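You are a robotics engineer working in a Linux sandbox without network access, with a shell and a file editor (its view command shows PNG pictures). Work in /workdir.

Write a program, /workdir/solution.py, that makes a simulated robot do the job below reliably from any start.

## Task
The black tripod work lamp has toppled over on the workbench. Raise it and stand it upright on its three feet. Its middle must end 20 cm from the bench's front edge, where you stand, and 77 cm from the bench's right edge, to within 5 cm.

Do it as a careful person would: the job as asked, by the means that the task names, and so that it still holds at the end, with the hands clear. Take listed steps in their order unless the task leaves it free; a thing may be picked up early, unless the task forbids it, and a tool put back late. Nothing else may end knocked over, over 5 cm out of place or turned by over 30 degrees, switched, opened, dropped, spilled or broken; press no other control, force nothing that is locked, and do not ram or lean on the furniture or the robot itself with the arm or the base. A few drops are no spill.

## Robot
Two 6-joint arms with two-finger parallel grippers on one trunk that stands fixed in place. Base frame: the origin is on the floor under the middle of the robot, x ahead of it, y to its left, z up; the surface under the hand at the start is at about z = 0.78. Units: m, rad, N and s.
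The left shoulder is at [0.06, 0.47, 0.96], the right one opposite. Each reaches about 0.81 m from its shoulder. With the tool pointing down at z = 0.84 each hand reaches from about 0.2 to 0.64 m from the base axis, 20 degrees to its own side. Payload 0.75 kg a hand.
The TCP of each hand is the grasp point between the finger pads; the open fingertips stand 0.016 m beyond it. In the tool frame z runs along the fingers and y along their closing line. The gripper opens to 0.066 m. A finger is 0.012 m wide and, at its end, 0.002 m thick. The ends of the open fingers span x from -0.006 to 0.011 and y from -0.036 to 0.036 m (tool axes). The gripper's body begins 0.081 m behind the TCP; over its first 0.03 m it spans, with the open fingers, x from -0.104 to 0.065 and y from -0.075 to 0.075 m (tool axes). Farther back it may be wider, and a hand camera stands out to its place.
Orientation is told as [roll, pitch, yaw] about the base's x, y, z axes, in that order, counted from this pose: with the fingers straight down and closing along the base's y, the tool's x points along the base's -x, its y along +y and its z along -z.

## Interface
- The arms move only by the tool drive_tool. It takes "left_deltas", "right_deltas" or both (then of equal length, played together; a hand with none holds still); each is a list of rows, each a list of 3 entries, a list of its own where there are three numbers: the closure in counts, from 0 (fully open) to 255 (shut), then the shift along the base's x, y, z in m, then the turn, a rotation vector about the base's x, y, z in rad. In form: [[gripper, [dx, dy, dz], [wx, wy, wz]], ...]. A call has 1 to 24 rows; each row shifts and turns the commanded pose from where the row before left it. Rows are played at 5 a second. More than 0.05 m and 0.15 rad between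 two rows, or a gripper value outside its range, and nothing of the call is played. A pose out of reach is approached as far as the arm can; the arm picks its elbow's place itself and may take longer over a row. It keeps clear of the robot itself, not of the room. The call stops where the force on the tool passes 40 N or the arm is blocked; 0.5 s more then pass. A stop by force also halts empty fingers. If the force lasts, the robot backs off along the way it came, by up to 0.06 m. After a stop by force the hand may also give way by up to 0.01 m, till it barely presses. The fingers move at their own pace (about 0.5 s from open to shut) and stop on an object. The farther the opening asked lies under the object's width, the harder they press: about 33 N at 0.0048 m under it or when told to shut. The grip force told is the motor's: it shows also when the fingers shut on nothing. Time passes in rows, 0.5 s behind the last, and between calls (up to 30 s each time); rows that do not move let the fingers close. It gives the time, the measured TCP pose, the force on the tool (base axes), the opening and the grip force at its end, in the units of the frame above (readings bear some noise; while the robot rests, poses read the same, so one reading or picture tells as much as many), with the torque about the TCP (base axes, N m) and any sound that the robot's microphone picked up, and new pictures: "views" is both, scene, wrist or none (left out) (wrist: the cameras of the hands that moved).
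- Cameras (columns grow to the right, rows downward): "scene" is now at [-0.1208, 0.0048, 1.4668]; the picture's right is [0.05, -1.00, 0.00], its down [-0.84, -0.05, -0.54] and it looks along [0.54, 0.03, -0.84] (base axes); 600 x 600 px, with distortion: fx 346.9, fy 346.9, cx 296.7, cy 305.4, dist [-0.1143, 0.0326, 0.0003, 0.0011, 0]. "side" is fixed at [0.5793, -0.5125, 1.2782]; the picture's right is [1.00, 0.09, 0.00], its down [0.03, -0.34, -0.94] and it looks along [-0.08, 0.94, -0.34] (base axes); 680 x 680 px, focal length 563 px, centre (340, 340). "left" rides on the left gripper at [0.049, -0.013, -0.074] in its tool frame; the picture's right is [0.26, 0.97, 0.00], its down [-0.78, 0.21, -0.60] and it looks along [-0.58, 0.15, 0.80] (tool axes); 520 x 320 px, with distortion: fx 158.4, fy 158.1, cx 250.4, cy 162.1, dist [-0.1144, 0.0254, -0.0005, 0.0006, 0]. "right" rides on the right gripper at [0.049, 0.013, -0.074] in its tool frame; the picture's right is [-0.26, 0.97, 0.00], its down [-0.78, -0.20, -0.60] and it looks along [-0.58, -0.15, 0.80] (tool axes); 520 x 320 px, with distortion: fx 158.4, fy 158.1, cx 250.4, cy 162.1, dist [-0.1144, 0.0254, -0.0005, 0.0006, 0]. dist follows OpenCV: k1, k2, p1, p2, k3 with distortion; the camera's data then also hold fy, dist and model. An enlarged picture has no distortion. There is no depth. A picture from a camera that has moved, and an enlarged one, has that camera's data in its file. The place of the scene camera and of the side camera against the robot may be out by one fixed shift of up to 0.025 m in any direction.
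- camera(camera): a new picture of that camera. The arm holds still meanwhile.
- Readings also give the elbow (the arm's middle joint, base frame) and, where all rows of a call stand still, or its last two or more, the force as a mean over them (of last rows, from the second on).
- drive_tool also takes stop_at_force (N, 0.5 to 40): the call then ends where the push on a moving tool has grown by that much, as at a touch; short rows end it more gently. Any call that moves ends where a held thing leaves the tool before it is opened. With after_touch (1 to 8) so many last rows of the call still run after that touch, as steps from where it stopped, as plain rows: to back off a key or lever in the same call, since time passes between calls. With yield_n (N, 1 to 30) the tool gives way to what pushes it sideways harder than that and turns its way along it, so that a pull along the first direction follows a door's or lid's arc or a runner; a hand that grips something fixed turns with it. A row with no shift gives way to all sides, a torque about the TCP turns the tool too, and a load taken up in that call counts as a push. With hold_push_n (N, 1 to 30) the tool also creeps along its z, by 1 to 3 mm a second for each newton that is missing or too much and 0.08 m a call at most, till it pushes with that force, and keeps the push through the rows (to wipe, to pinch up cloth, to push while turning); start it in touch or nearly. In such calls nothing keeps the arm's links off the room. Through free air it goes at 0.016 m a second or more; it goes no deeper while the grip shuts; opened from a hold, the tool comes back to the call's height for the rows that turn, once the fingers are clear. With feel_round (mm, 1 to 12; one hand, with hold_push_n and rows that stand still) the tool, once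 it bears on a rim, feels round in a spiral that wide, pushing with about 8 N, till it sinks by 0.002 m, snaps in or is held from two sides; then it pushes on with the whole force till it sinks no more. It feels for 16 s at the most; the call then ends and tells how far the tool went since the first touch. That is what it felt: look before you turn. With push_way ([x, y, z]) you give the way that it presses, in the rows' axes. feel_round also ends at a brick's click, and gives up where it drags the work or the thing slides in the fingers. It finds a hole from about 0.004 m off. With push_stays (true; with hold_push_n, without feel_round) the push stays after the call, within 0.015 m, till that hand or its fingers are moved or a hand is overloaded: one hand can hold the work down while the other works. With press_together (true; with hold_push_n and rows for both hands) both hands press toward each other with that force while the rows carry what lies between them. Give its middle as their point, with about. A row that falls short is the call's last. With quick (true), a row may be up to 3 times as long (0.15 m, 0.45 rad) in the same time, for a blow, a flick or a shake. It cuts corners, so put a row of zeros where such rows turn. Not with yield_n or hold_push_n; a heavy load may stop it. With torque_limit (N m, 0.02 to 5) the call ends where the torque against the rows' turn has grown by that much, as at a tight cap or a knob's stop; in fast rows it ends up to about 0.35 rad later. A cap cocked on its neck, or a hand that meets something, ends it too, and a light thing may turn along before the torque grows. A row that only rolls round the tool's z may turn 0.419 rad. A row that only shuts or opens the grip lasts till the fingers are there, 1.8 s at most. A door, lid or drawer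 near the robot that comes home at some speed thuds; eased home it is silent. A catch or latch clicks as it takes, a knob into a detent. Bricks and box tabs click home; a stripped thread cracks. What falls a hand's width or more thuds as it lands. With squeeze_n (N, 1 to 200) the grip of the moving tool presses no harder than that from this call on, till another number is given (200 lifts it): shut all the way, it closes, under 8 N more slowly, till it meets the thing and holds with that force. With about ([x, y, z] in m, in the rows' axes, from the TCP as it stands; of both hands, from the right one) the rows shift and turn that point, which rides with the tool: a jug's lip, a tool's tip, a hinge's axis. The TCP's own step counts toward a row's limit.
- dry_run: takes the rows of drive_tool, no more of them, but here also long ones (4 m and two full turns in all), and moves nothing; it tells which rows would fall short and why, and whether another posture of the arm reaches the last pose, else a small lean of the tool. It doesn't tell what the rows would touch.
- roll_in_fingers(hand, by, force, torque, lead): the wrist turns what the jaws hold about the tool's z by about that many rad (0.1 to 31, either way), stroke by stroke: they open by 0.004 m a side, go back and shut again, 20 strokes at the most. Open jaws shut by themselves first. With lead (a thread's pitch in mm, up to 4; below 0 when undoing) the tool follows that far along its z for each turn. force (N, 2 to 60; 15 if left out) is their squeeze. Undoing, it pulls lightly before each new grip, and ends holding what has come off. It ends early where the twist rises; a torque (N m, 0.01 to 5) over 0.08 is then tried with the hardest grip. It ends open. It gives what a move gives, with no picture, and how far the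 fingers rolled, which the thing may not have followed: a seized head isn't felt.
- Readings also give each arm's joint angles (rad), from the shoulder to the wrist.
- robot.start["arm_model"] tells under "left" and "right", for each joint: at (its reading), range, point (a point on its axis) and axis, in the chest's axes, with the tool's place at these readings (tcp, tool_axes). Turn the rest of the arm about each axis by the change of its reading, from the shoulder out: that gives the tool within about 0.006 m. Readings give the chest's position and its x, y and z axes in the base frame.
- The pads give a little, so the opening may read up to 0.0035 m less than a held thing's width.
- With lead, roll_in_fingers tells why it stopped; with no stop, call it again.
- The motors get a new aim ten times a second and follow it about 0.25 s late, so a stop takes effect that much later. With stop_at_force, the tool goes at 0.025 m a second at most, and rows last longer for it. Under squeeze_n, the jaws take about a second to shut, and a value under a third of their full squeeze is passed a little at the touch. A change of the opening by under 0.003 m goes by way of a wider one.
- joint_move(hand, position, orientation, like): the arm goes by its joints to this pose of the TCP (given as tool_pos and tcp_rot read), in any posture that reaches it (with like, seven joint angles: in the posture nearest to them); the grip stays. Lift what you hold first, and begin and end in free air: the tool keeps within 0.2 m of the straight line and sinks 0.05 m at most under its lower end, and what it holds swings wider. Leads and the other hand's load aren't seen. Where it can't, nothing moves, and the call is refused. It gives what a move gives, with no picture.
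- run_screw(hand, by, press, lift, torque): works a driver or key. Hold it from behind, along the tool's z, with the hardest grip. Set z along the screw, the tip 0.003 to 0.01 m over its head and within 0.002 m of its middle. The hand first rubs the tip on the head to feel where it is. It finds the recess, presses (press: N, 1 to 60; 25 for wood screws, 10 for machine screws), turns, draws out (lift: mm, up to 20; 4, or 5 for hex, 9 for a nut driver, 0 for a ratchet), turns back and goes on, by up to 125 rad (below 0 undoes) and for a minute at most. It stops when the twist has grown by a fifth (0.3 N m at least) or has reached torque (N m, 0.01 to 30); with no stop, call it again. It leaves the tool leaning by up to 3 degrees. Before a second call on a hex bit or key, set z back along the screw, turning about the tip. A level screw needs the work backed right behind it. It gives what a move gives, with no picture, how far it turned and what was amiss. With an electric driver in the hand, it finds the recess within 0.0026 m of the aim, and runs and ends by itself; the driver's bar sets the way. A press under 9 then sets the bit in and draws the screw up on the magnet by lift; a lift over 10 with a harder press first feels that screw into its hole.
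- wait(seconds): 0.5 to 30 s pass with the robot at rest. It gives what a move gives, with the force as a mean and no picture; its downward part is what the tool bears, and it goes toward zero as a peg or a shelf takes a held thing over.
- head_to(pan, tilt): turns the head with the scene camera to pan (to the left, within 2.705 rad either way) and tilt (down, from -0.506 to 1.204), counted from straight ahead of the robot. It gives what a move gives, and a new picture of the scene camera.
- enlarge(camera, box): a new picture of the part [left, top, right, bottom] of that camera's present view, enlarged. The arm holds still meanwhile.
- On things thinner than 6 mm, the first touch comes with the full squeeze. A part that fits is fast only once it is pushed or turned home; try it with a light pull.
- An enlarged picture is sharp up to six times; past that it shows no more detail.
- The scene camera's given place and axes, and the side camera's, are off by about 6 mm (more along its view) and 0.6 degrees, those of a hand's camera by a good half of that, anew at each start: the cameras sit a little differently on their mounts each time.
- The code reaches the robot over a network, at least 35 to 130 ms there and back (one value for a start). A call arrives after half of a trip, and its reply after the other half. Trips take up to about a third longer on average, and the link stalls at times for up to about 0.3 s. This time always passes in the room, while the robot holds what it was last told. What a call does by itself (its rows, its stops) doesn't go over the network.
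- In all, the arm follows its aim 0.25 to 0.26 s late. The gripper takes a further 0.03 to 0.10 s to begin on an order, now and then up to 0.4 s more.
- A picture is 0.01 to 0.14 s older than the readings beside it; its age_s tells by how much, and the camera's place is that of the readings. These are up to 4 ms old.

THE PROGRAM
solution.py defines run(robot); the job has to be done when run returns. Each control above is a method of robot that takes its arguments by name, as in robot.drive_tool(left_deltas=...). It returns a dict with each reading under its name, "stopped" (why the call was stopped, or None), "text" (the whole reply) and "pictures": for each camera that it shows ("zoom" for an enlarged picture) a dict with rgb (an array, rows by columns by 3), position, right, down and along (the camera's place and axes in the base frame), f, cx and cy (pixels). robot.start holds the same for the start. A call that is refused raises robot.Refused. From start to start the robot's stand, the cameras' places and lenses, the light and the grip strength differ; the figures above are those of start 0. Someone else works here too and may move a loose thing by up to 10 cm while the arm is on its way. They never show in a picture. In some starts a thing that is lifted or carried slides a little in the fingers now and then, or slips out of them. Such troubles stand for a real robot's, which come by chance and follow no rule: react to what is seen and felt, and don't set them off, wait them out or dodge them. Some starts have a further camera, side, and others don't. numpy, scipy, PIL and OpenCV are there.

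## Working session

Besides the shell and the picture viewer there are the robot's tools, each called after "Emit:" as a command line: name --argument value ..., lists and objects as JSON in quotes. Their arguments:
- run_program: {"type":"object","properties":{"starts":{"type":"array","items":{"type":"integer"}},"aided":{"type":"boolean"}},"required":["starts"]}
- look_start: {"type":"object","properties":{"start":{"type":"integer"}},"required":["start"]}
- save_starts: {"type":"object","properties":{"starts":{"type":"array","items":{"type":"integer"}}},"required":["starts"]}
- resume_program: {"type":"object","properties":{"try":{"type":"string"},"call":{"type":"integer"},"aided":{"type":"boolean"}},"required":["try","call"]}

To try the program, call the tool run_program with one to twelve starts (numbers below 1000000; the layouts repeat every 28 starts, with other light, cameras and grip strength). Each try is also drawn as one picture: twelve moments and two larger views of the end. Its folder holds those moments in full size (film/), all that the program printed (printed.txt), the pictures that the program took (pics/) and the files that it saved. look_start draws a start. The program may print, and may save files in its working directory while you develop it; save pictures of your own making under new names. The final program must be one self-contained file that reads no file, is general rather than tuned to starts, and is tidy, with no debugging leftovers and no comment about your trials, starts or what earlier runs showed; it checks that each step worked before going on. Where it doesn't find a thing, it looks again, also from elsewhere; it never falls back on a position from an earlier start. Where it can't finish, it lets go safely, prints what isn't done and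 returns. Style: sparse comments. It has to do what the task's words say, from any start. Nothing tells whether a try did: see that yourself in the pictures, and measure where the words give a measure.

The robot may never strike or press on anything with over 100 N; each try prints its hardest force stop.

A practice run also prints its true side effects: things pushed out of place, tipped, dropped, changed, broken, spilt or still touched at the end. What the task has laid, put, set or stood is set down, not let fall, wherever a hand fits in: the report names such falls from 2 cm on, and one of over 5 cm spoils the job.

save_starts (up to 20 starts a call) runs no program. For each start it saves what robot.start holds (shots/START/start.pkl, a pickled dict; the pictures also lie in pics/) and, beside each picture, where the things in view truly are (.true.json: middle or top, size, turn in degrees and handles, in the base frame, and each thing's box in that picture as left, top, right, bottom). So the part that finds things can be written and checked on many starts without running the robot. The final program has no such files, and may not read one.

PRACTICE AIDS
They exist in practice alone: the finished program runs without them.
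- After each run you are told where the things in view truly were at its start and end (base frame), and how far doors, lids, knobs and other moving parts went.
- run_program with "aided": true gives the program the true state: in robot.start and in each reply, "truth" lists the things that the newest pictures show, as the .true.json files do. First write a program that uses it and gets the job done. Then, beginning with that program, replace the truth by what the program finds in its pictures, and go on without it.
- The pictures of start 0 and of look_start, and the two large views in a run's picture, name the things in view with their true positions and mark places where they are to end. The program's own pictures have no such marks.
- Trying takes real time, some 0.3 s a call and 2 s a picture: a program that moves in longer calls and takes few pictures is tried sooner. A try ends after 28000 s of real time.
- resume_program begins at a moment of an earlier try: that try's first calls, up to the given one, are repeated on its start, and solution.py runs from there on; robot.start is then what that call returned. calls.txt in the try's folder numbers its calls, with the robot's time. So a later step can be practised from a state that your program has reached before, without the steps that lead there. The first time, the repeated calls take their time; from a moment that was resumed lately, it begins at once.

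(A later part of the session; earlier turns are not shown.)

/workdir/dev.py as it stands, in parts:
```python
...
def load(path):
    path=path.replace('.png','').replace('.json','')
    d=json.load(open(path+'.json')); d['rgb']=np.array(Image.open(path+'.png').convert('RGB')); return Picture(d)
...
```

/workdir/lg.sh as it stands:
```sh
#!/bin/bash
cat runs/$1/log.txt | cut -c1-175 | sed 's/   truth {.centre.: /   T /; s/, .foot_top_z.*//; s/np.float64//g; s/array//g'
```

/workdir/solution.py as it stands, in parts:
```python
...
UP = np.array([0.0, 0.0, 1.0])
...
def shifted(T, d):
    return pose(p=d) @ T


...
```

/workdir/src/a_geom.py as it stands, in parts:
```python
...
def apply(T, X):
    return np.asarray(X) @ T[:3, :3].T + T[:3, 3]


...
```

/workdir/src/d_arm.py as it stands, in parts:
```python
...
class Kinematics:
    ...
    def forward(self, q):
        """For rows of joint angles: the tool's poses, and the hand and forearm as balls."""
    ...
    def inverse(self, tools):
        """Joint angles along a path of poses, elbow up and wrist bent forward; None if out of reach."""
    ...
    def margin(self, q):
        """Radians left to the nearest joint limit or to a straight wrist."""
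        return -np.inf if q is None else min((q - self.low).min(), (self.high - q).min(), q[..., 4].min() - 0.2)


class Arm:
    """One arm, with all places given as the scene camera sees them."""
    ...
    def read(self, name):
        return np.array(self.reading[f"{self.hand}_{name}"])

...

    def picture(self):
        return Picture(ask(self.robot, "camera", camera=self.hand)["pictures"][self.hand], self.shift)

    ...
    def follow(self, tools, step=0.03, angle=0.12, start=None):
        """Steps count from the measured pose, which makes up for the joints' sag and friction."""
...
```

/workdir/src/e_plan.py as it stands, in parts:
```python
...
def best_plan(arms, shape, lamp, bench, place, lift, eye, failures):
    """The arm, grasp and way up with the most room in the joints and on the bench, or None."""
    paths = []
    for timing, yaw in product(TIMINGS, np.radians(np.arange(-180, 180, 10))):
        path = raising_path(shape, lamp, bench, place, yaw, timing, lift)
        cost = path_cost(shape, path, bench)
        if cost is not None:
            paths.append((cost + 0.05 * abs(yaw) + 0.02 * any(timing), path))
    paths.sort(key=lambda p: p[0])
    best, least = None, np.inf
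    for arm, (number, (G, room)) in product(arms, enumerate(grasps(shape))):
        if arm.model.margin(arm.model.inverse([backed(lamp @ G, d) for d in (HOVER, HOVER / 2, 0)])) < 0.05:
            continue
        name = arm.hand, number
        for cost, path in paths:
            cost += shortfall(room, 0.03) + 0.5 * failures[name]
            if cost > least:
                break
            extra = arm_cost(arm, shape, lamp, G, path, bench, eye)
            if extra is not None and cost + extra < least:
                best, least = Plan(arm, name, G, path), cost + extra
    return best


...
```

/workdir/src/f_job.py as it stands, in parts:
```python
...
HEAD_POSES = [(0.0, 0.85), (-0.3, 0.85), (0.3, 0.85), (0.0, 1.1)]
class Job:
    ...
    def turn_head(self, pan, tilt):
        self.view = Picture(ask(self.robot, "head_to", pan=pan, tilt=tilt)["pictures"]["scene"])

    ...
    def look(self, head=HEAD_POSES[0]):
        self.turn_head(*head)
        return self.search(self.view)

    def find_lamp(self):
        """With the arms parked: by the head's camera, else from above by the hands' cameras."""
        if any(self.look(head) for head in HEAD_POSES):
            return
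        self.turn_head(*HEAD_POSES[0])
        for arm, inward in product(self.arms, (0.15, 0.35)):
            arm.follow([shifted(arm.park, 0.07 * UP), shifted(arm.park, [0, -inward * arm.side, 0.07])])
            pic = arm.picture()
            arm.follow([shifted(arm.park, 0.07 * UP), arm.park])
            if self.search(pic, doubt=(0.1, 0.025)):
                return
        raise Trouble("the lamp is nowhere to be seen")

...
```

```bash
cd /workdir && cat > t15.py <<'E'
from dev import *
class R: start=pickle.load(open(f'shots/0/start.pkl','rb'))
for a in (Arm(R,'left'),Arm(R,'right')):
    print(a.model.sign,a.side,a.model.low,a.model.high,a.model.inverse([a.park]))
    for q in ([0,-0.2,1.2,0,1.8,0],[0.6,-0.2,1.2,0,1.8,0],[1.0,-0.1,1.1,0,1.8,0]):
        q=np.array([q]);T,b=a.model.forward(q)
        cam=apply(T[0],[0.049,0,-0.074]);al=T[0][:3,:3]@[-0.58,0.15*a.side,0.8]
        print(q,T[0][:3,3],T[0][:3,2],'cam',cam,al,'hits',cam+al*(0.78-cam[2])/al[2],a.model.margin(q))
E
python t15.py
```

```text
-1.0 1.0 [-3.054 -1.815  0.035 -3.054 -1.833 -3.054] [3.054 1.222 3.107 3.054 2.199 3.054] [[-0.111 -0.239  1.49  -0.     1.89  -0.111]]
[[ 0.  -0.2  1.2  0.   1.8  0. ]] [0.378 0.47  1.24 ] [ 0.335  0.    -0.942] cam [0.307 0.47  1.293] [ 0.814  0.15  -0.559] hits [1.054 0.608 0.78 ] 0.3991100000000001
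[[ 0.6 -0.2  1.2  0.   1.8  0. ]] [0.323 0.29  1.24 ] [ 0.276 -0.189 -0.942] cam [0.264 0.331 1.293] [ 0.757 -0.336 -0.559] hits [0.958 0.022 0.78 ] 0.3991100000000001
[[ 1.  -0.1  1.1  0.   1.8  0. ]] [0.249 0.177 1.238] [ 0.181 -0.282 -0.942] cam [0.21  0.236 1.292] [ 0.566 -0.604 -0.559] hits [ 0.728 -0.316  0.78 ] 0.3991100000000001
1.0 -1.0 [-3.054 -1.815  0.035 -3.054 -1.833 -3.054] [3.054 1.222 3.107 3.054 2.199 3.054] [[-0.111 -0.239  1.491  0.     1.89  -0.111]]
[[ 0.  -0.2  1.2  0.   1.8  0. ]] [ 0.378 -0.47   1.24 ] [ 0.335  0.    -0.942] cam [ 0.307 -0.47   1.293] [ 0.814 -0.15  -0.559] hits [ 1.054 -0.607  0.78 ] 0.3991100000000001
[[ 0.6 -0.2  1.2  0.   1.8  0. ]] [ 0.323 -0.29   1.24 ] [ 0.276  0.189 -0.942] cam [ 0.264 -0.33   1.293] [ 0.757  0.336 -0.559] hits [ 0.958 -0.022  0.78 ] 0.3991100000000001
[[ 1.  -0.1  1.1  0.   1.8  0. ]] [ 0.248 -0.177  1.238] [ 0.181  0.282 -0.942] cam [ 0.21  -0.236  1.292] [ 0.566  0.604 -0.559] hits [0.728 0.316 0.78 ] 0.3991100000000001
```

```bash
cd /workdir && python - <<'E'
def sub(path, a, b):
    s=open(path).read()
    assert s.count(a)==1, (path, a)
    open(path,'w').write(s.replace(a,b))
f='/workdir/src/f_job.py'
sub(f,'''        for arm, inward in product(self.arms, (0.15, 0.35)):
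            arm.follow([shifted(arm.park, 0.07 * UP), shifted(arm.park, [0, -inward * arm.side, 0.07])])
            pic = arm.picture()
            arm.follow([shifted(arm.park, 0.07 * UP), arm.park])
''','''        for arm, inward in product(self.arms, (0.4, 0.9)):
            way = arm.way_to_lookout(inward)
            arm.follow(way)
            pic = arm.picture()
            arm.follow([*way[::-1], arm.park])
''')
d='/workdir/src/d_arm.py'
sub(d,'''    def picture(self):
''','''    def way_to_lookout(self, inward):
        """Poses that raise the hand high over the bench and swing it inward by that angle."""
        return self.model.forward(np.array([[waist, -0.25, 1.2, 0, 2.05, 0] for waist in np.linspace(0, inward, 6)]))[0]

    def picture(self):
''')
E
cat src/*.py > solution.py && python - <<'E'
s=open('/workdir/solution.py').read()
s=s.replace('''        if any(self.look(head) for head in HEAD_POSES):
            return
        self.turn_head(*HEAD_POSES[0])
''','''        self.calls = getattr(self, "calls", 0) + 1
        if self.calls > 2 and any(self.look(head) for head in HEAD_POSES):
            return
        self.turn_head(*HEAD_POSES[0])
''')
open('/workdir/solution.py','w').write(s)
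E
python -c "import ast;ast.parse(open('/workdir/solution.py').read())"; python -m pyflakes solution.py 2>&1 | head
```

```text
python3.13: No module named pyflakes
```

Emit:
run_program --starts '[12,13]' --aided true

```text
start 12: the program ran to its end; ended at 186 s after 93 calls; force stops 0; side effects: none; picture: runs/012_start12/film.png
truly, at the start (base frame, m): tripod work lamp middle [0.575, 0.244, 0.856], turned 1.0 degrees; bench front edge top [0.38, 0.25, 0.78], turned -90.0 degrees; box of nitrile gloves middle [0.38, -0.23, 0.813], turned -90.0 degrees; red screw tray middle [0.65, -0.44, 0.79], turned -96.0 degrees; brown cordless drill middle [0.636, -0.136, 0.916], turned 25.0 degrees; yellow direction slider middle [0.659, -0.126, 0.951], slid to 0.0 (shut -0.005, open 0.005)
truly, at the end (base frame, m): tripod work lamp middle [0.436, 0.145, 0.943], turned 169.0 degrees; bench front edge top [0.38, 0.25, 0.78], turned -90.0 degrees; yellow lamp switch middle [0.453, 0.175, 1.182], turned to -12.0 degrees (shut -12.0, open 12.0); work lamp head middle [0.453, 0.174, 1.145], turned to 0.3 degrees (shut 0.0, open 50.0); box of nitrile gloves middle [0.38, -0.23, 0.813], turned -90.0 degrees
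truly, parts that move: yellow direction slider slides from -5 (shut) to 5 (open) mm: 0 at the start, 0 to 0 on the way, 0 at the end; work lamp head turns from 0 (shut) to 50 (open) degrees: -0 at the start, -0 to 0.4 on the way, 0.3 at the end; yellow lamp switch turns from -12 (shut) to 12 (open) degrees: -12 at the start, -12 to -12 on the way, -12 at the end; worn bristle barrel turns from 0 (shut) to 360 (open) degrees: -0 at the start, -0 to -0 on the way, -0 at the end; white height cam turns from 0 (shut) to 180 (open) degrees: 0 at the start, 0 to 0 on the way, 0 at the end; east vacuum wheel turns from 0 (shut) to 360 (open) degrees: 0 at the start, 0 to 0 on the way, 0 at the end; drill trigger slides from 0 (shut) to 8 (open) mm: -0 at the start, -0 to -0 on the way, -0 at the end; drill chuck turns from 0 (shut) to 360 (open) degrees: 0 at the start, 0 to 0 on the way, 0 at the end
Trying again: the lamp slipped out of the fingers.
Trying again: the hand's camera does not show the lamp where it was.
Done: the lamp stands 0.3 cm from its place.

start 13: the program ran to its end; ended at 115 s after 59 calls; force stops 0; side effects: none; picture: runs/012_start13/film.png
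truly, at the start (base frame, m): tripod work lamp middle [0.525, 0.194, 0.856], turned 1.0 degrees; bench front edge top [0.33, 0.2, 0.78], turned -90.0 degrees; box of nitrile gloves middle [0.33, -0.28, 0.813], turned -90.0 degrees; brown cordless drill middle [0.586, -0.186, 0.916], turned 25.0 degrees; yellow direction slider middle [0.609, -0.176, 0.951], slid to 0.0 (shut -0.005, open 0.005); drill trigger middle [0.623, -0.169, 0.934], slid to -0.0 (shut 0.0, open 0.008); drill clutch ring middle [0.652, -0.156, 0.978], turned to 60.0 degrees (shut 0.0, open 120.0); work lamp head middle [0.551, 0.396, 0.83], turned to -0.0 degrees (shut 0.0, open 50.0); drill chuck middle [0.681, -0.142, 0.978], turned to 0.0 degrees (shut 0.0, open 360.0); brown-band battery middle [0.605, -0.177, 0.811], turned 25.0 degrees; yellow lamp switch middle [0.562, 0.432, 0.825], turned to -12.0 degrees (shut -12.0, open 12.0)
truly, at the end (base frame, m): tripod work lamp middle [0.387, 0.098, 0.943], turned -136.0 degrees; bench front edge top [0.33, 0.2, 0.78], turned -90.0 degrees; yellow lamp switch middle [0.373, 0.129, 1.182], turned to -12.0 degrees (shut -12.0, open 12.0); work lamp head middle [0.373, 0.129, 1.145], turned to 0.2 degrees (shut 0.0, open 50.0); box of nitrile gloves middle [0.33, -0.28, 0.813], turned -90.0 degrees; new belt middle [0.525, 0.6, 0.786]
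truly, parts that move: yellow direction slider slides from -5 (shut) to 5 (open) mm: 0 at the start, 0 to 0 on the way, 0 at the end; drill trigger slides from 0 (shut) to 8 (open) mm: -0 at the start, -0 to -0 on the way, -0 at the end; drill clutch ring turns from 0 (shut) to 120 (open) degrees: 60 at the start, 60 to 60 on the way, 60 at the end; work lamp head turns from 0 (shut) to 50 (open) degrees: -0 at the start, -0 to 0.2 on the way, 0.2 at the end; drill chuck turns from 0 (shut) to 360 (open) degrees: 0 at the start, 0 to 0 on the way, 0 at the end; yellow lamp switch turns from -12 (shut) to 12 (open) degrees: -12 at the start, -12 to -12 on the way, -12 at the end; worn bristle barrel turns from 0 (shut) to 360 (open) degrees: -0 at the start, -0 to -0 on the way, -0 at the end; white height cam turns from 0 (shut) to 180 (open) degrees: 0 at the start, 0 to 0 on the way, 0 at the end
Done: the lamp stands 0.6 cm from its place.
```

```bash
cd /workdir && ./lg.sh 012_start12 | cut -c1-190 | head -110; grep -n "search" runs/012_start13/log.txt
```

```text
  t 1.9 l [0.327 0.499 1.161] err [-4. -1.  1.] [-0.  0.  0.] lead [ 4.  0. -1.] [ 0. -0. -0.] F [-10.  -2.  -9.] w 0.066 q [-0.1 -0.2  1.5  0.   1.9 -0.1] 
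  t 3.3 r [ 0.334 -0.5    1.154] err [ 4.  1. -6.] [ 0.  1. -0.] lead [-4. -1.  6.] [-0. -1.  0.] F [ 1.  1. -6.] w 0.066 q [-0.1 -0.2  1.5  0.   1.9 -0.1] 
  t 6.8 l [0.299 0.373 1.243] err [3. 2. 1.] [-0. -0.  0.] lead [ 1. -2. -2.] [ 0.  0. -0.] F [-6.  3. -8.] w 0.066 q [ 0.4 -0.2  1.2  0.   2.  -0. ] 
  t 9.3 l [0.33  0.497 1.163] err [ 0. -3.  3.] [-0. -0. -0.] lead [ 1.  1. -5.] [1. 1. 0.] F [ 1. -1.  6.] w 0.066 q [-0.1 -0.2  1.5  0.   1.9 -0.1] 
search 5.7 [0.527 0.287 0.833] 99.0
   T [0.575, 0.244, 0.856], 'yaw': 1.0, 'tilt': 98
look [1.  0.8 0.8 0.4 0.6 1.  1.  0.7 0.6] 7.0 hub [0.556 0.291 0.848] d [28.  4. 16.] [-1. -3.  1.] lean 98.7 head 0.0 0 [1.3 0.1 0.2] low 0.777
bench 0.7772212209142313 (([0.99993377, 0.01150903]), (0.24814740962222842)) (([-0.01256319,  0.99992108]), (-0.6162019419509098)) [0.44634222 0.
miss inf
plan ('left', 4) [0.446 0.159] 0.0 [ 0.44 -0.27 -0.86] -1.0 [ 0.06 -1.   -0.  ] [[0.37, 0.31], [0.38, 0.02], [0.63, 0.18]]
  way 21 0.097 0.21
  t 19.2 l [0.491 0.336 0.973] err [-1.  4. -2.] [0. 0. 0.] lead [ 2. -3. -3.] [-1.  0. -0.] F [0. 1. 6.] w 0.066 q [0.2 0.1 1.9 0.2 0.7 1.4] 
   T [0.575, 0.244, 0.856], 'yaw': 1.0, 'tilt': 98
look [1.  0.8 0.8 0.4 0.6 1.  1.  0.6 0.3] 6.5 hub [0.556 0.291 0.848] d [ 0.  0. -0.] [-0.  0. -0.] lean 98.7 head 0.0 0 [2.1 0.2 0.4] low -0.001
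 wrist [0.  0.  0.  0.  0.  1.  1.  0.8 0.9] 3.7 hub [0.553 0.293 0.843] d [-3.  2. -5.] [-0.  2.  1.] lean 99.6 head 0.0 0 [ 3.5 -0.3  0.5] low -0.01
   off [  3.   2. 153.] [-1.  1. -1.]
  t 23.9 l [0.514 0.318 0.912] err [-4.  0. -6.] [0. 1. 0.] lead [ 6. -3.  3.] [-1. -0. -1.] F [-12.   4.   1.] w 0.066 q [0.3 0.2 1.9 0.3 0.6 1.4] 
 wrist [0.  0.  0.  0.  0.  1.  1.  0.3 0.9] 3.2 hub [0.556 0.294 0.844] d [3. 1. 2.] [-0. -0.  0.] lean 99.7 head 0.0 0 [ 4.2 -0.6  0.1] low -0.008
   off [ -2. -11.  86.] [1. 0. 0.]
  t 26.2 l [0.54  0.308 0.88 ] err [ 0.  0. -0.] [-0.  0. -0.] lead [ 6. -4.  3.] [-1. -1. -0.] F [-12.   3.   2.] w 0.066 q [0.3 0.4 1.8 0.3 0.5 1.4] 
 wrist [0.  0.  0.  0.  0.  0.3 1.  0.  0.8] 2.0 hub [0.558 0.294 0.846] d [ 2. -0.  2.] [-0. -0. -0.] lean 99.7 head 0.0 0 [ 4.3 -1.1 -0.2] low -0.006
   off [ 0. -3. 44.] [ 0. -0.  0.]
  t 28.4 l [0.553 0.299 0.857] err [-1. -0.  1.] [-0.  0.  0.] lead [ 6. -3.  3.] [-1. -1. -0.] F [-13.   4.   2.] w 0.066 q [0.3 0.4 1.7 0.3 0.5 1.4] 
 wrist [0.  0.  0.  0.  0.  0.  0.9 0.1 0.7] 1.6 hub [0.56  0.294 0.847] d [ 2. -0.  0.] [0. 0. 0.] lean 99.6 head 0.0 0 [ 4.4 -1.4 -0.5] low -0.006
   off [-1. -2. 16.] [-0. -0.  0.]
  t 30.2 l [0.562 0.295 0.843] err [ 1.  0. -0.] [ 0. -0.  0.] lead [ 6. -3.  3.] [-1. -1. -1.] F [-13.   4.   3.] w 0.066 q [0.3 0.5 1.7 0.3 0.5 1.4] 
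 wrist [0.  0.  0.  0.  0.  0.  0.8 0.2 0.8] 1.8 hub [0.561 0.294 0.847] d [1. 1. 0.] [ 0. -0.  0.] lean 99.5 head 0.0 0 [ 4.7 -1.7 -0.5] low -0.005
   off [-1. -0. -0.] [ 0. -0. -0.]
  t 32.7 l [0.563 0.295 0.842] err [ 0.  0. -2.] [ 0.  0. -0.] lead [ 5. -3.  5.] [-1. -1. -1.] F [-5.  2.  4.] w 0.04 q [0.3 0.5 1.7 0.3 0.5 1.4] 
   T [0.579, 0.243, 0.856], 'yaw': 1.0, 'tilt': 98
look [1.  0.8 0.9 0.4 0.6 1.  0.4 0.1 0.4] 5.7 hub [0.56  0.29  0.849] d [ 4. -1.  1.] [-0. -0. -0.] lean 98.7 head 0.0 0 [ 4.5 -1.6 -0.5] low 0.0
 shift [-0.0007 -0.0036  0.0013]
  t 35.4 l [0.555 0.293 0.852] err [ -7.   2. -34.] [ 1.  4. -0.] lead [12. -5. 38.] [-2. -4. -0.] F [  3.   0. -18.] w 0.0399 q [0.3 0.5 1.7 0.3 0.6 1.4] 
   T [0.573, 0.245, 0.861], 'yaw': -1.0, 'tilt': 98
look [1.  0.8 1.  0.4 0.6 1.  0.4 0.1 0.5] 5.8 hub [0.554 0.292 0.855] d [0. 0. 0.] [-0. -1.  0.] lean 98.7 head 0.0 0 [ 4.5 -1.4 -0.4] low 0.001
  t 38.8 l [0.561 0.291 0.904] err [ 5. -2. 13.] [-1. -2. -0.] lead [ 6. -3. 25.] [-1. -3. -0.] F [ 2. -1. -8.] w 0.0001 q [0.3 0.4 1.6 0.2 0.7 1.5] 
TROUBLE the lamp slipped out of the fingers
  t 39.6 l [0.561 0.29  0.905] err [ 0. -1.  1.] [-0. -0.  0.] lead [-0.  1. -1.] [ 0.  0. -0.] F [ 4. -2.  2.] w 0.0001 q [0.3 0.4 1.6 0.2 0.7 1.5] stopped in row 1 (left han
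"time: 39.6\nleft_tool_pos: [0.5618, 0.2935, 0.904]\nleft_tcp_rot: [-0.456, 0.168, 1.297]\nleft_force: [4.1, -1.6, 2.2]\nleft_wrist_torque: [0.11, 0.35, -0 ... eft joints allo
  t 41.4 l [0.562 0.289 0.905] err [ 1. -0.  0.] [-0. -0.  0.] lead [-1.  0. -0.] [ 0.  0. -0.] F [ 5. -1.  2.] w 0.0654 q [0.3 0.4 1.6 0.2 0.7 1.5] 
  t 44.0 l [0.518 0.317 0.998] err [  2.  -2. -12.] [ 0.  1. -0.] lead [-2.  3. 12.] [-0. -1.  0.] F [ 7. -3. -6.] w 0.0654 q [0.2 0.2 1.6 0.2 0.9 1.5] 
   T [0.589, 0.243, 0.856], 'yaw': -4.0, 'tilt': 98
look [1.  0.8 0.8 0.3 0.8 1.  1.  0.3 0.5] 6.5 hub [0.575 0.292 0.848] d [21.  0. -7.] [-1. -3. -5.] lean 98.7 head 0.0 0 [ 4.6 -1.1 -0.3] low -0.001
  way 21 0.102 0.21
  t 50.5 l [0.336 0.497 1.173] err [ 7.  1. 12.] [-3.  2. -0.] lead [-9.  2.  0.] [ 2. -2.  0.] F [ 2. -1. -7.] w 0.0654 q [-0.1 -0.2  1.4  0.   2.  -0.1] 
  t 53.8 l [0.293 0.368 1.248] err [-2.  1.  5.] [ 0. -0.  0.] lead [-7.  0. -5.] [ 1. -2.  0.] F [-1.  2. -8.] w 0.0654 q [ 0.4 -0.2  1.2 -0.   2.1 -0. ] 
  t 56.3 l [0.327 0.494 1.167] err [-3. -2.  6.] [-0. -1. -0.] lead [ -5.   3. -10.] [ 1. -1.  0.] F [ 5. -1.  7.] w 0.0654 q [-0.1 -0.2  1.5  0.   1.9 -0.1] 
search 5.3 [0.544 0.285 0.833] 99.0
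   T [0.589, 0.243, 0.856], 'yaw': -4.0, 'tilt': 98
look [1.  0.8 0.9 0.4 0.5 1.  1.  0.3 0.6] 6.5 hub [0.575 0.292 0.848] d [30.  7. 15.] [-1. -3.  0.] lean 98.7 head 0.0 0 [ 4.8 -0.8 -0.3] low -0.0
miss inf
plan ('left', 48) [0.446 0.159] 0.0 [ 0.83 -0.41 -0.38] -1.0 [-0.17 -0.99 -0.  ] [[0.31, 0.27], [0.45, 0.0], [0.61, 0.25]]
  way 34 0.078 0.39
  t 69.3 l [0.469 0.366 1.212] err [ 15.  12. 308.] [  6. -52. -34.] lead [ -2.   1. -10.] [0. 1. 1.] F [-0.  2.  4.] w 0.0654 q [-0.2 -0.1  2.   1.9  1.3 -0.9] 
  t 72.3 l [0.453 0.357 0.904] err [-0.  2.  1.] [-0.  0.  1.] lead [ -4.   0. -11.] [ 0.  1. -0.] F [2. 1. 4.] w 0.0654 q [ 0.1  0.1  2.6  2.7  0.8 -1.2] 
   T [0.589, 0.243, 0.856], 'yaw': -4.0, 'tilt': 98
look [1.  0.8 0.7 0.3 0.5 1.  1.  0.4 0.6] 6.3 hub [0.575 0.292 0.848] d [ 0. -0. -0.] [-0.  0. -0.] lean 98.7 head 0.0 0 [ 5.1 -0.6 -0.2] low -0.001
 wrist [0.  0.  0.  0.  0.6 0.6 0.3 0.  0.2] 1.7 hub [0.6   0.289 0.884] d [25. -3. 36.] [ 2. -7.  3.] lean 94.0 head 0.0 0 [ 4.3 -0.6 -0.1] low 0.006
   off [  3. -43. 160.] [ 6. -3.  4.]
  t 78.8 l [0.519 0.323 0.904] err [-5.  2. -4.] [ 0.  1. -0.] lead [ 1. -1. -7.] [0. 0. 0.] F [-9.  4.  5.] w 0.0654 q [ 0.3  0.3  2.3  3.   0.8 -1.4] 
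 wrist [ 0.   0.   0.   0.   0.6  0.3  0.5  0.1 -0.1] 1.4 hub [0.59  0.297 0.878] d [-10.   8.  -5.] [-1.  0.  1.] lean 95.3 head 0.0 0 [ 3.7 -1.  -0.1] low 0.006
TROUBLE the hand's camera does not show the lamp where it was
  t 83.9 l [0.457 0.354 0.897] err [ 3. -3. -7.] [0. 0. 0.] lead [-2.  2.  1.] [ 0. -0.  0.] F [ 10.  -2. -12.] w 0.0654 q [ 0.1  0.2  2.5  2.7  0.8 -1.2] 
   T [0.589, 0.243, 0.856], 'yaw': -4.0, 'tilt': 98
look [1.  0.8 0.7 0.3 0.5 1.  1.  0.4 0.6] 6.3 hub [0.575 0.292 0.848] d [ 0.  0. -0.] [ 0. -0.  0.] lean 98.7 head 0.0 0 [ 4.7 -0.4 -0.1] low -0.001
  way 36 0.082 0.53
  t 91.0 l [0.381 0.317 1.092] err [  51. -179.  -69.] [-54.  -5. -18.] lead [-5.  1.  2.] [ 2. -2.  0.] F [ 1. -2. -8.] w 0.0654 q [-0.  -0.1  1.8  0.9  1.5 -0.5] 
  t 94.0 l [0.335 0.496 1.163] err [ 6. -0.  1.] [-2.  2. -1.] lead [-8.  2. -1.] [ 2. -2.  1.] F [ 2.  2. -7.] w 0.0654 q [-0.1 -0.2  1.4  0.   1.9 -0.1] 
search 6.0 [0.577 0.293 0.847] 99.0
   T [0.589, 0.243, 0.856], 'yaw': -4.0, 'tilt': 98
look [1.  0.8 0.9 0.3 0.5 1.  1.  0.4 0.6] 6.4 hub [0.575 0.292 0.848] d [-2. -0.  1.] [-0.  0.  0.] lean 98.7 head 0.0 0 [ 4.9 -0.3 -0.1] low -0.001
miss inf
plan ('left', 49) [0.446 0.159] 0.0 [ 0.83 -0.41 -0.38] 1.0 [-0.17 -0.99 -0.  ] [[0.31, 0.27], [0.45, 0.0], [0.61, 0.25]]
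  way 34 0.078 0.39
  t 107.8 l [0.31  0.399 1.266] err [-144.   45.  362.] [ 83. -88. -36.] lead [-8. -3. -6.] [-0. -1. -1.] F [4. 8. 6.] w 0.0654 q [-0.6 -0.7  2.2  1.6  1.5  1.3] 
  t 113.4 l [0.462 0.363 0.956] err [ 8.  9. 53.] [  2. -10.  -5.] lead [ -3.   1. -11.] [-1. -1.  0.] F [1. 1. 6.] w 0.0654 q [0.  0.  2.5 2.5 0.8 2. ] 
  t 114.4 l [0.45  0.356 0.916] err [-4.  1. 13.] [-1. -1. -2.] lead [ -4.   1. -13.] [-1. -1.  1.] F [2. 2. 5.] w 0.0654 q [0.1 0.1 2.6 2.6 0.8 2. ] 
   T [0.589, 0.243, 0.856], 'yaw': -4.0, 'tilt': 98
look [1.  0.8 0.7 0.3 0.5 1.  1.  0.3 0.6] 6.3 hub [0.575 0.292 0.848] d [-0. -0.  0.] [ 0. -0. -0.] lean 98.7 head 0.0 0 [ 5.1 -0.1 -0.1] low -0.001
 wrist [0.  1.  0.6 0.4 0.  1.  0.6 0.  0. ] 3.5 hub [0.592 0.293 0.871] d [17.  1. 23.] [-2. -3.  1.] lean 99.3 head 0.0 0 [ 4.3 -0.1 -0.1] low 0.019
   off [ 12.  16. 164.] [-3.  2. -1.]
  t 119.2 l [0.513 0.332 0.893] err [-5.  1. -6.] [-0.  1.  0.] lead [ 1. -0. -7.] [-1. -2.  0.] F [-10.   3.   4.] w 0.0654 q [0.2 0.3 2.3 2.8 0.8 1.9] 
 wrist [0.6 0.9 0.4 0.5 0.  0.2 0.7 0.  0. ] 3.2 hub [0.592 0.296 0.866] d [-0.  3. -5.] [-0. -0.  0.] lean 99.5 head 0.0 0 [ 3.7 -0.1 -0. ] low 0.014
   off [ 3.  4. 93.] [-1. -0.  0.]
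  t 122.1 l [0.558 0.314 0.879] err [ 1. -0. -0.] [ 0. -0.  0.] lead [-0. -0. -7.] [-1. -2.  0.] F [-10.   4.   7.] w 0.0654 q [0.2 0.5 2.2 2.8 0.7 1.9] 
 wrist [0.6 0.2 0.1 0.5 0.  0.3 0.8 0.  0. ] 2.4 hub [0.591 0.296 0.863] d [-1.  0. -4.] [-0.  0. -0.] lean 99.6 head 0.0 0 [ 3.1 -0.1 -0. ] low 0.011
   off [ 0. -4. 44.] [ 0. -0. -0.]
  t 124.4 l [0.581 0.304 0.864] err [-0.  1. -2.] [ 0. -0. -0.] lead [ 0. -1. -5.] [-1. -2.  0.] F [-10.   2.   7.] w 0.0654 q [0.2 0.6 2.1 2.8 0.7 1.9] 
 wrist [0.1 0.  0.  0.5 0.  0.6 0.9 0.  0. ] 2.0 hub [0.59  0.296 0.861] d [-1.  0. -1.] [ 0.  0. -0.] lean 99.6 head 0.0 0 [ 2.7 -0.1 -0. ] low 0.01
   off [-1.  1. 14.] [ 0. -0. -0.]
  t 126.5 l [0.593 0.296 0.861] err [-0. -1.  1.] [ 0. -0.  0.] lead [ 0. -0. -6.] [-1. -2.  0.] F [-11.   4.   6.] w 0.0654 q [0.2 0.6 2.  2.8 0.7 1.9] 
 wrist [0.  0.  0.  0.6 0.  0.5 0.8 0.  0. ] 1.9 hub [0.59  0.296 0.86 ] d [-1. -0. -1.] [0. 0. 0.] lean 99.6 head 0.0 0 [ 2.3 -0.1 -0. ] low 0.009
   off [ 0. -2.  0.] [ 0.  0. -0.]
  t 129.0 l [0.595 0.296 0.864] err [ 2. -0.  2.] [-0. -0.  0.] lead [-2.  0. -9.] [-1. -1.  0.] F [-9.  5.  8.] w 0.0401 q [0.2 0.6 2.  2.8 0.7 1.9] 
   T [0.589, 0.243, 0.856], 'yaw': -4.0, 'tilt': 98
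look [1.  0.8 0.7 0.3 0.5 1.  0.4 0.1 0.5] 5.3 hub [0.575 0.292 0.848] d [-0.  0.  0.] [0. 0. 0.] lean 98.7 head 0.0 0 [ 2.5 -0.1 -0. ] low -0.0
 shift [-0.018  -0.0067 -0.0157]
  t 131.9 l [0.573 0.294 0.849] err [ -5.   1. -38.] [ 1.  4. -0.] lead [ 4. -1. 29.] [-2. -5.  0.] F [ 12.  -3. -20.] w 0.0399 q [0.2 0.5 2.  2.8 0.6 2. ] 
   T [0.583, 0.246, 0.86], 'yaw': -5.0, 'tilt': 98
look [1.  0.8 1.  0.3 0.5 1.  0.2 0.  0.6] 5.4 hub [0.569 0.295 0.853] d [-0.  1.  2.] [-1. -2.  0.] lean 98.7 head 0.0 0 [ 2.7 -0.2 -0. ] low 0.001
  t 135.5 l [0.572 0.293 0.885] err [-1. -0. -3.] [ 0.  1. -0.] lead [ 4. -0. 32.] [-2. -6.  0.] F [  4.   0. -18.] w 0.0411 q [0.2 0.4 2.  2.7 0.5 2. ] 
   T [0.589, 0.246, 0.885], 'yaw': -9.0, 'tilt': 98
look [ 1.   0.8  1.   0.1  0.5  1.   0.2  0.  -0. ] 4.6 hub [0.574 0.295 0.886] d [ 5.  1. -3.] [ 5. 13.  1.] lean 98.5 head 0.0 0 [ 2.3 -0.3 -0. ] low 0.001
  t 138.4 l [0.574 0.293 0.922] err [ 2. -1. -2.] [ 0. -0. -0.] lead [ 2.  0. 34.] [-2. -6.  0.] F [  1.  -1. -18.] w 0.0411 q [0.2 0.4 2.  2.6 0.4 2.2] 
   T [0.592, 0.247, 0.921], 'yaw': -9.0, 'tilt': 97
look [1.  1.  1.  0.4 0.4 1.  0.1 0.  0.1] 5.0 hub [0.577 0.296 0.923] d [1. 2. 0.] [ 0. -0.  0.] lean 98.1 head 0.0 0 [ 2.  -0.4  0. ] low 0.037
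  t 142.8 l [0.518 0.238 0.906] err [-0. -0.  4.] [-2.  1. -0.] lead [ 2.  0. 30.] [-3. -5.  0.] F [ -0.  -2. -20.] w 0.0411 q [0.2 0.5 2.1 2.3 1.  2.1] 
   T [0.512, 0.188, 0.912], 'yaw': -37.0, 'tilt': 95
look [0.9 1.  1.  0.6 0.6 1.  0.5 0.  0.1] 5.7 hub [0.523 0.239 0.906] d [ 1. -1. -2.] [-1.  1. -1.] lean 95.8 head 0.0 0 [ 1.8 -0.2  0.1] low 0.049
  t 147.1 l [0.484 0.204 0.967] err [ 3. -1.  3.] [-2.  1. -2.] lead [-1.  1. 27.] [-3. -4. -0.] F [  2.  -2. -18.] w 0.0406 q [0.2 0.4 1.9 1.8 1.2 2.1] 
5:search 4.0 [0.477 0.22  0.853] 101.0
81:search 4.6 [0.337 0.075 0.996] 5.0
```

View /workdir/runs/012_start12/film.png

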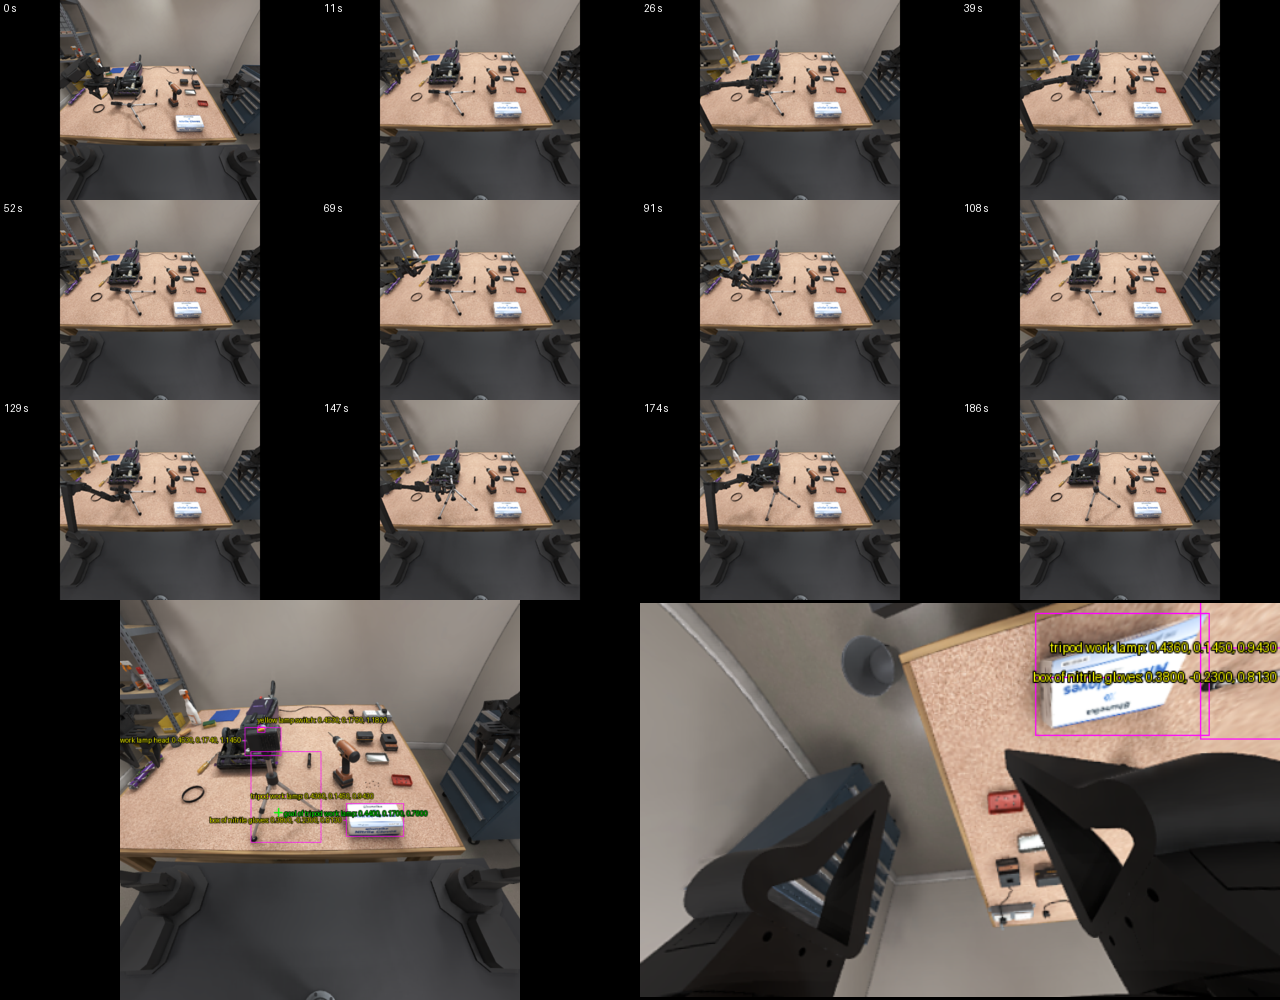

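```bash
cd /workdir && sed -i 's/0.5 \* failures\[name\]/0.5 * max(failures[name] - 1, 0)/' src/e_plan.py && grep -n "failures\[" src/*.py && cat src/*.py > solution.py
```

```text
src/e_plan.py:98:            cost += shortfall(room, 0.03) + 0.5 * max(failures[name] - 1, 0)
src/f_job.py:268:                failures[plan.name] += 1
```

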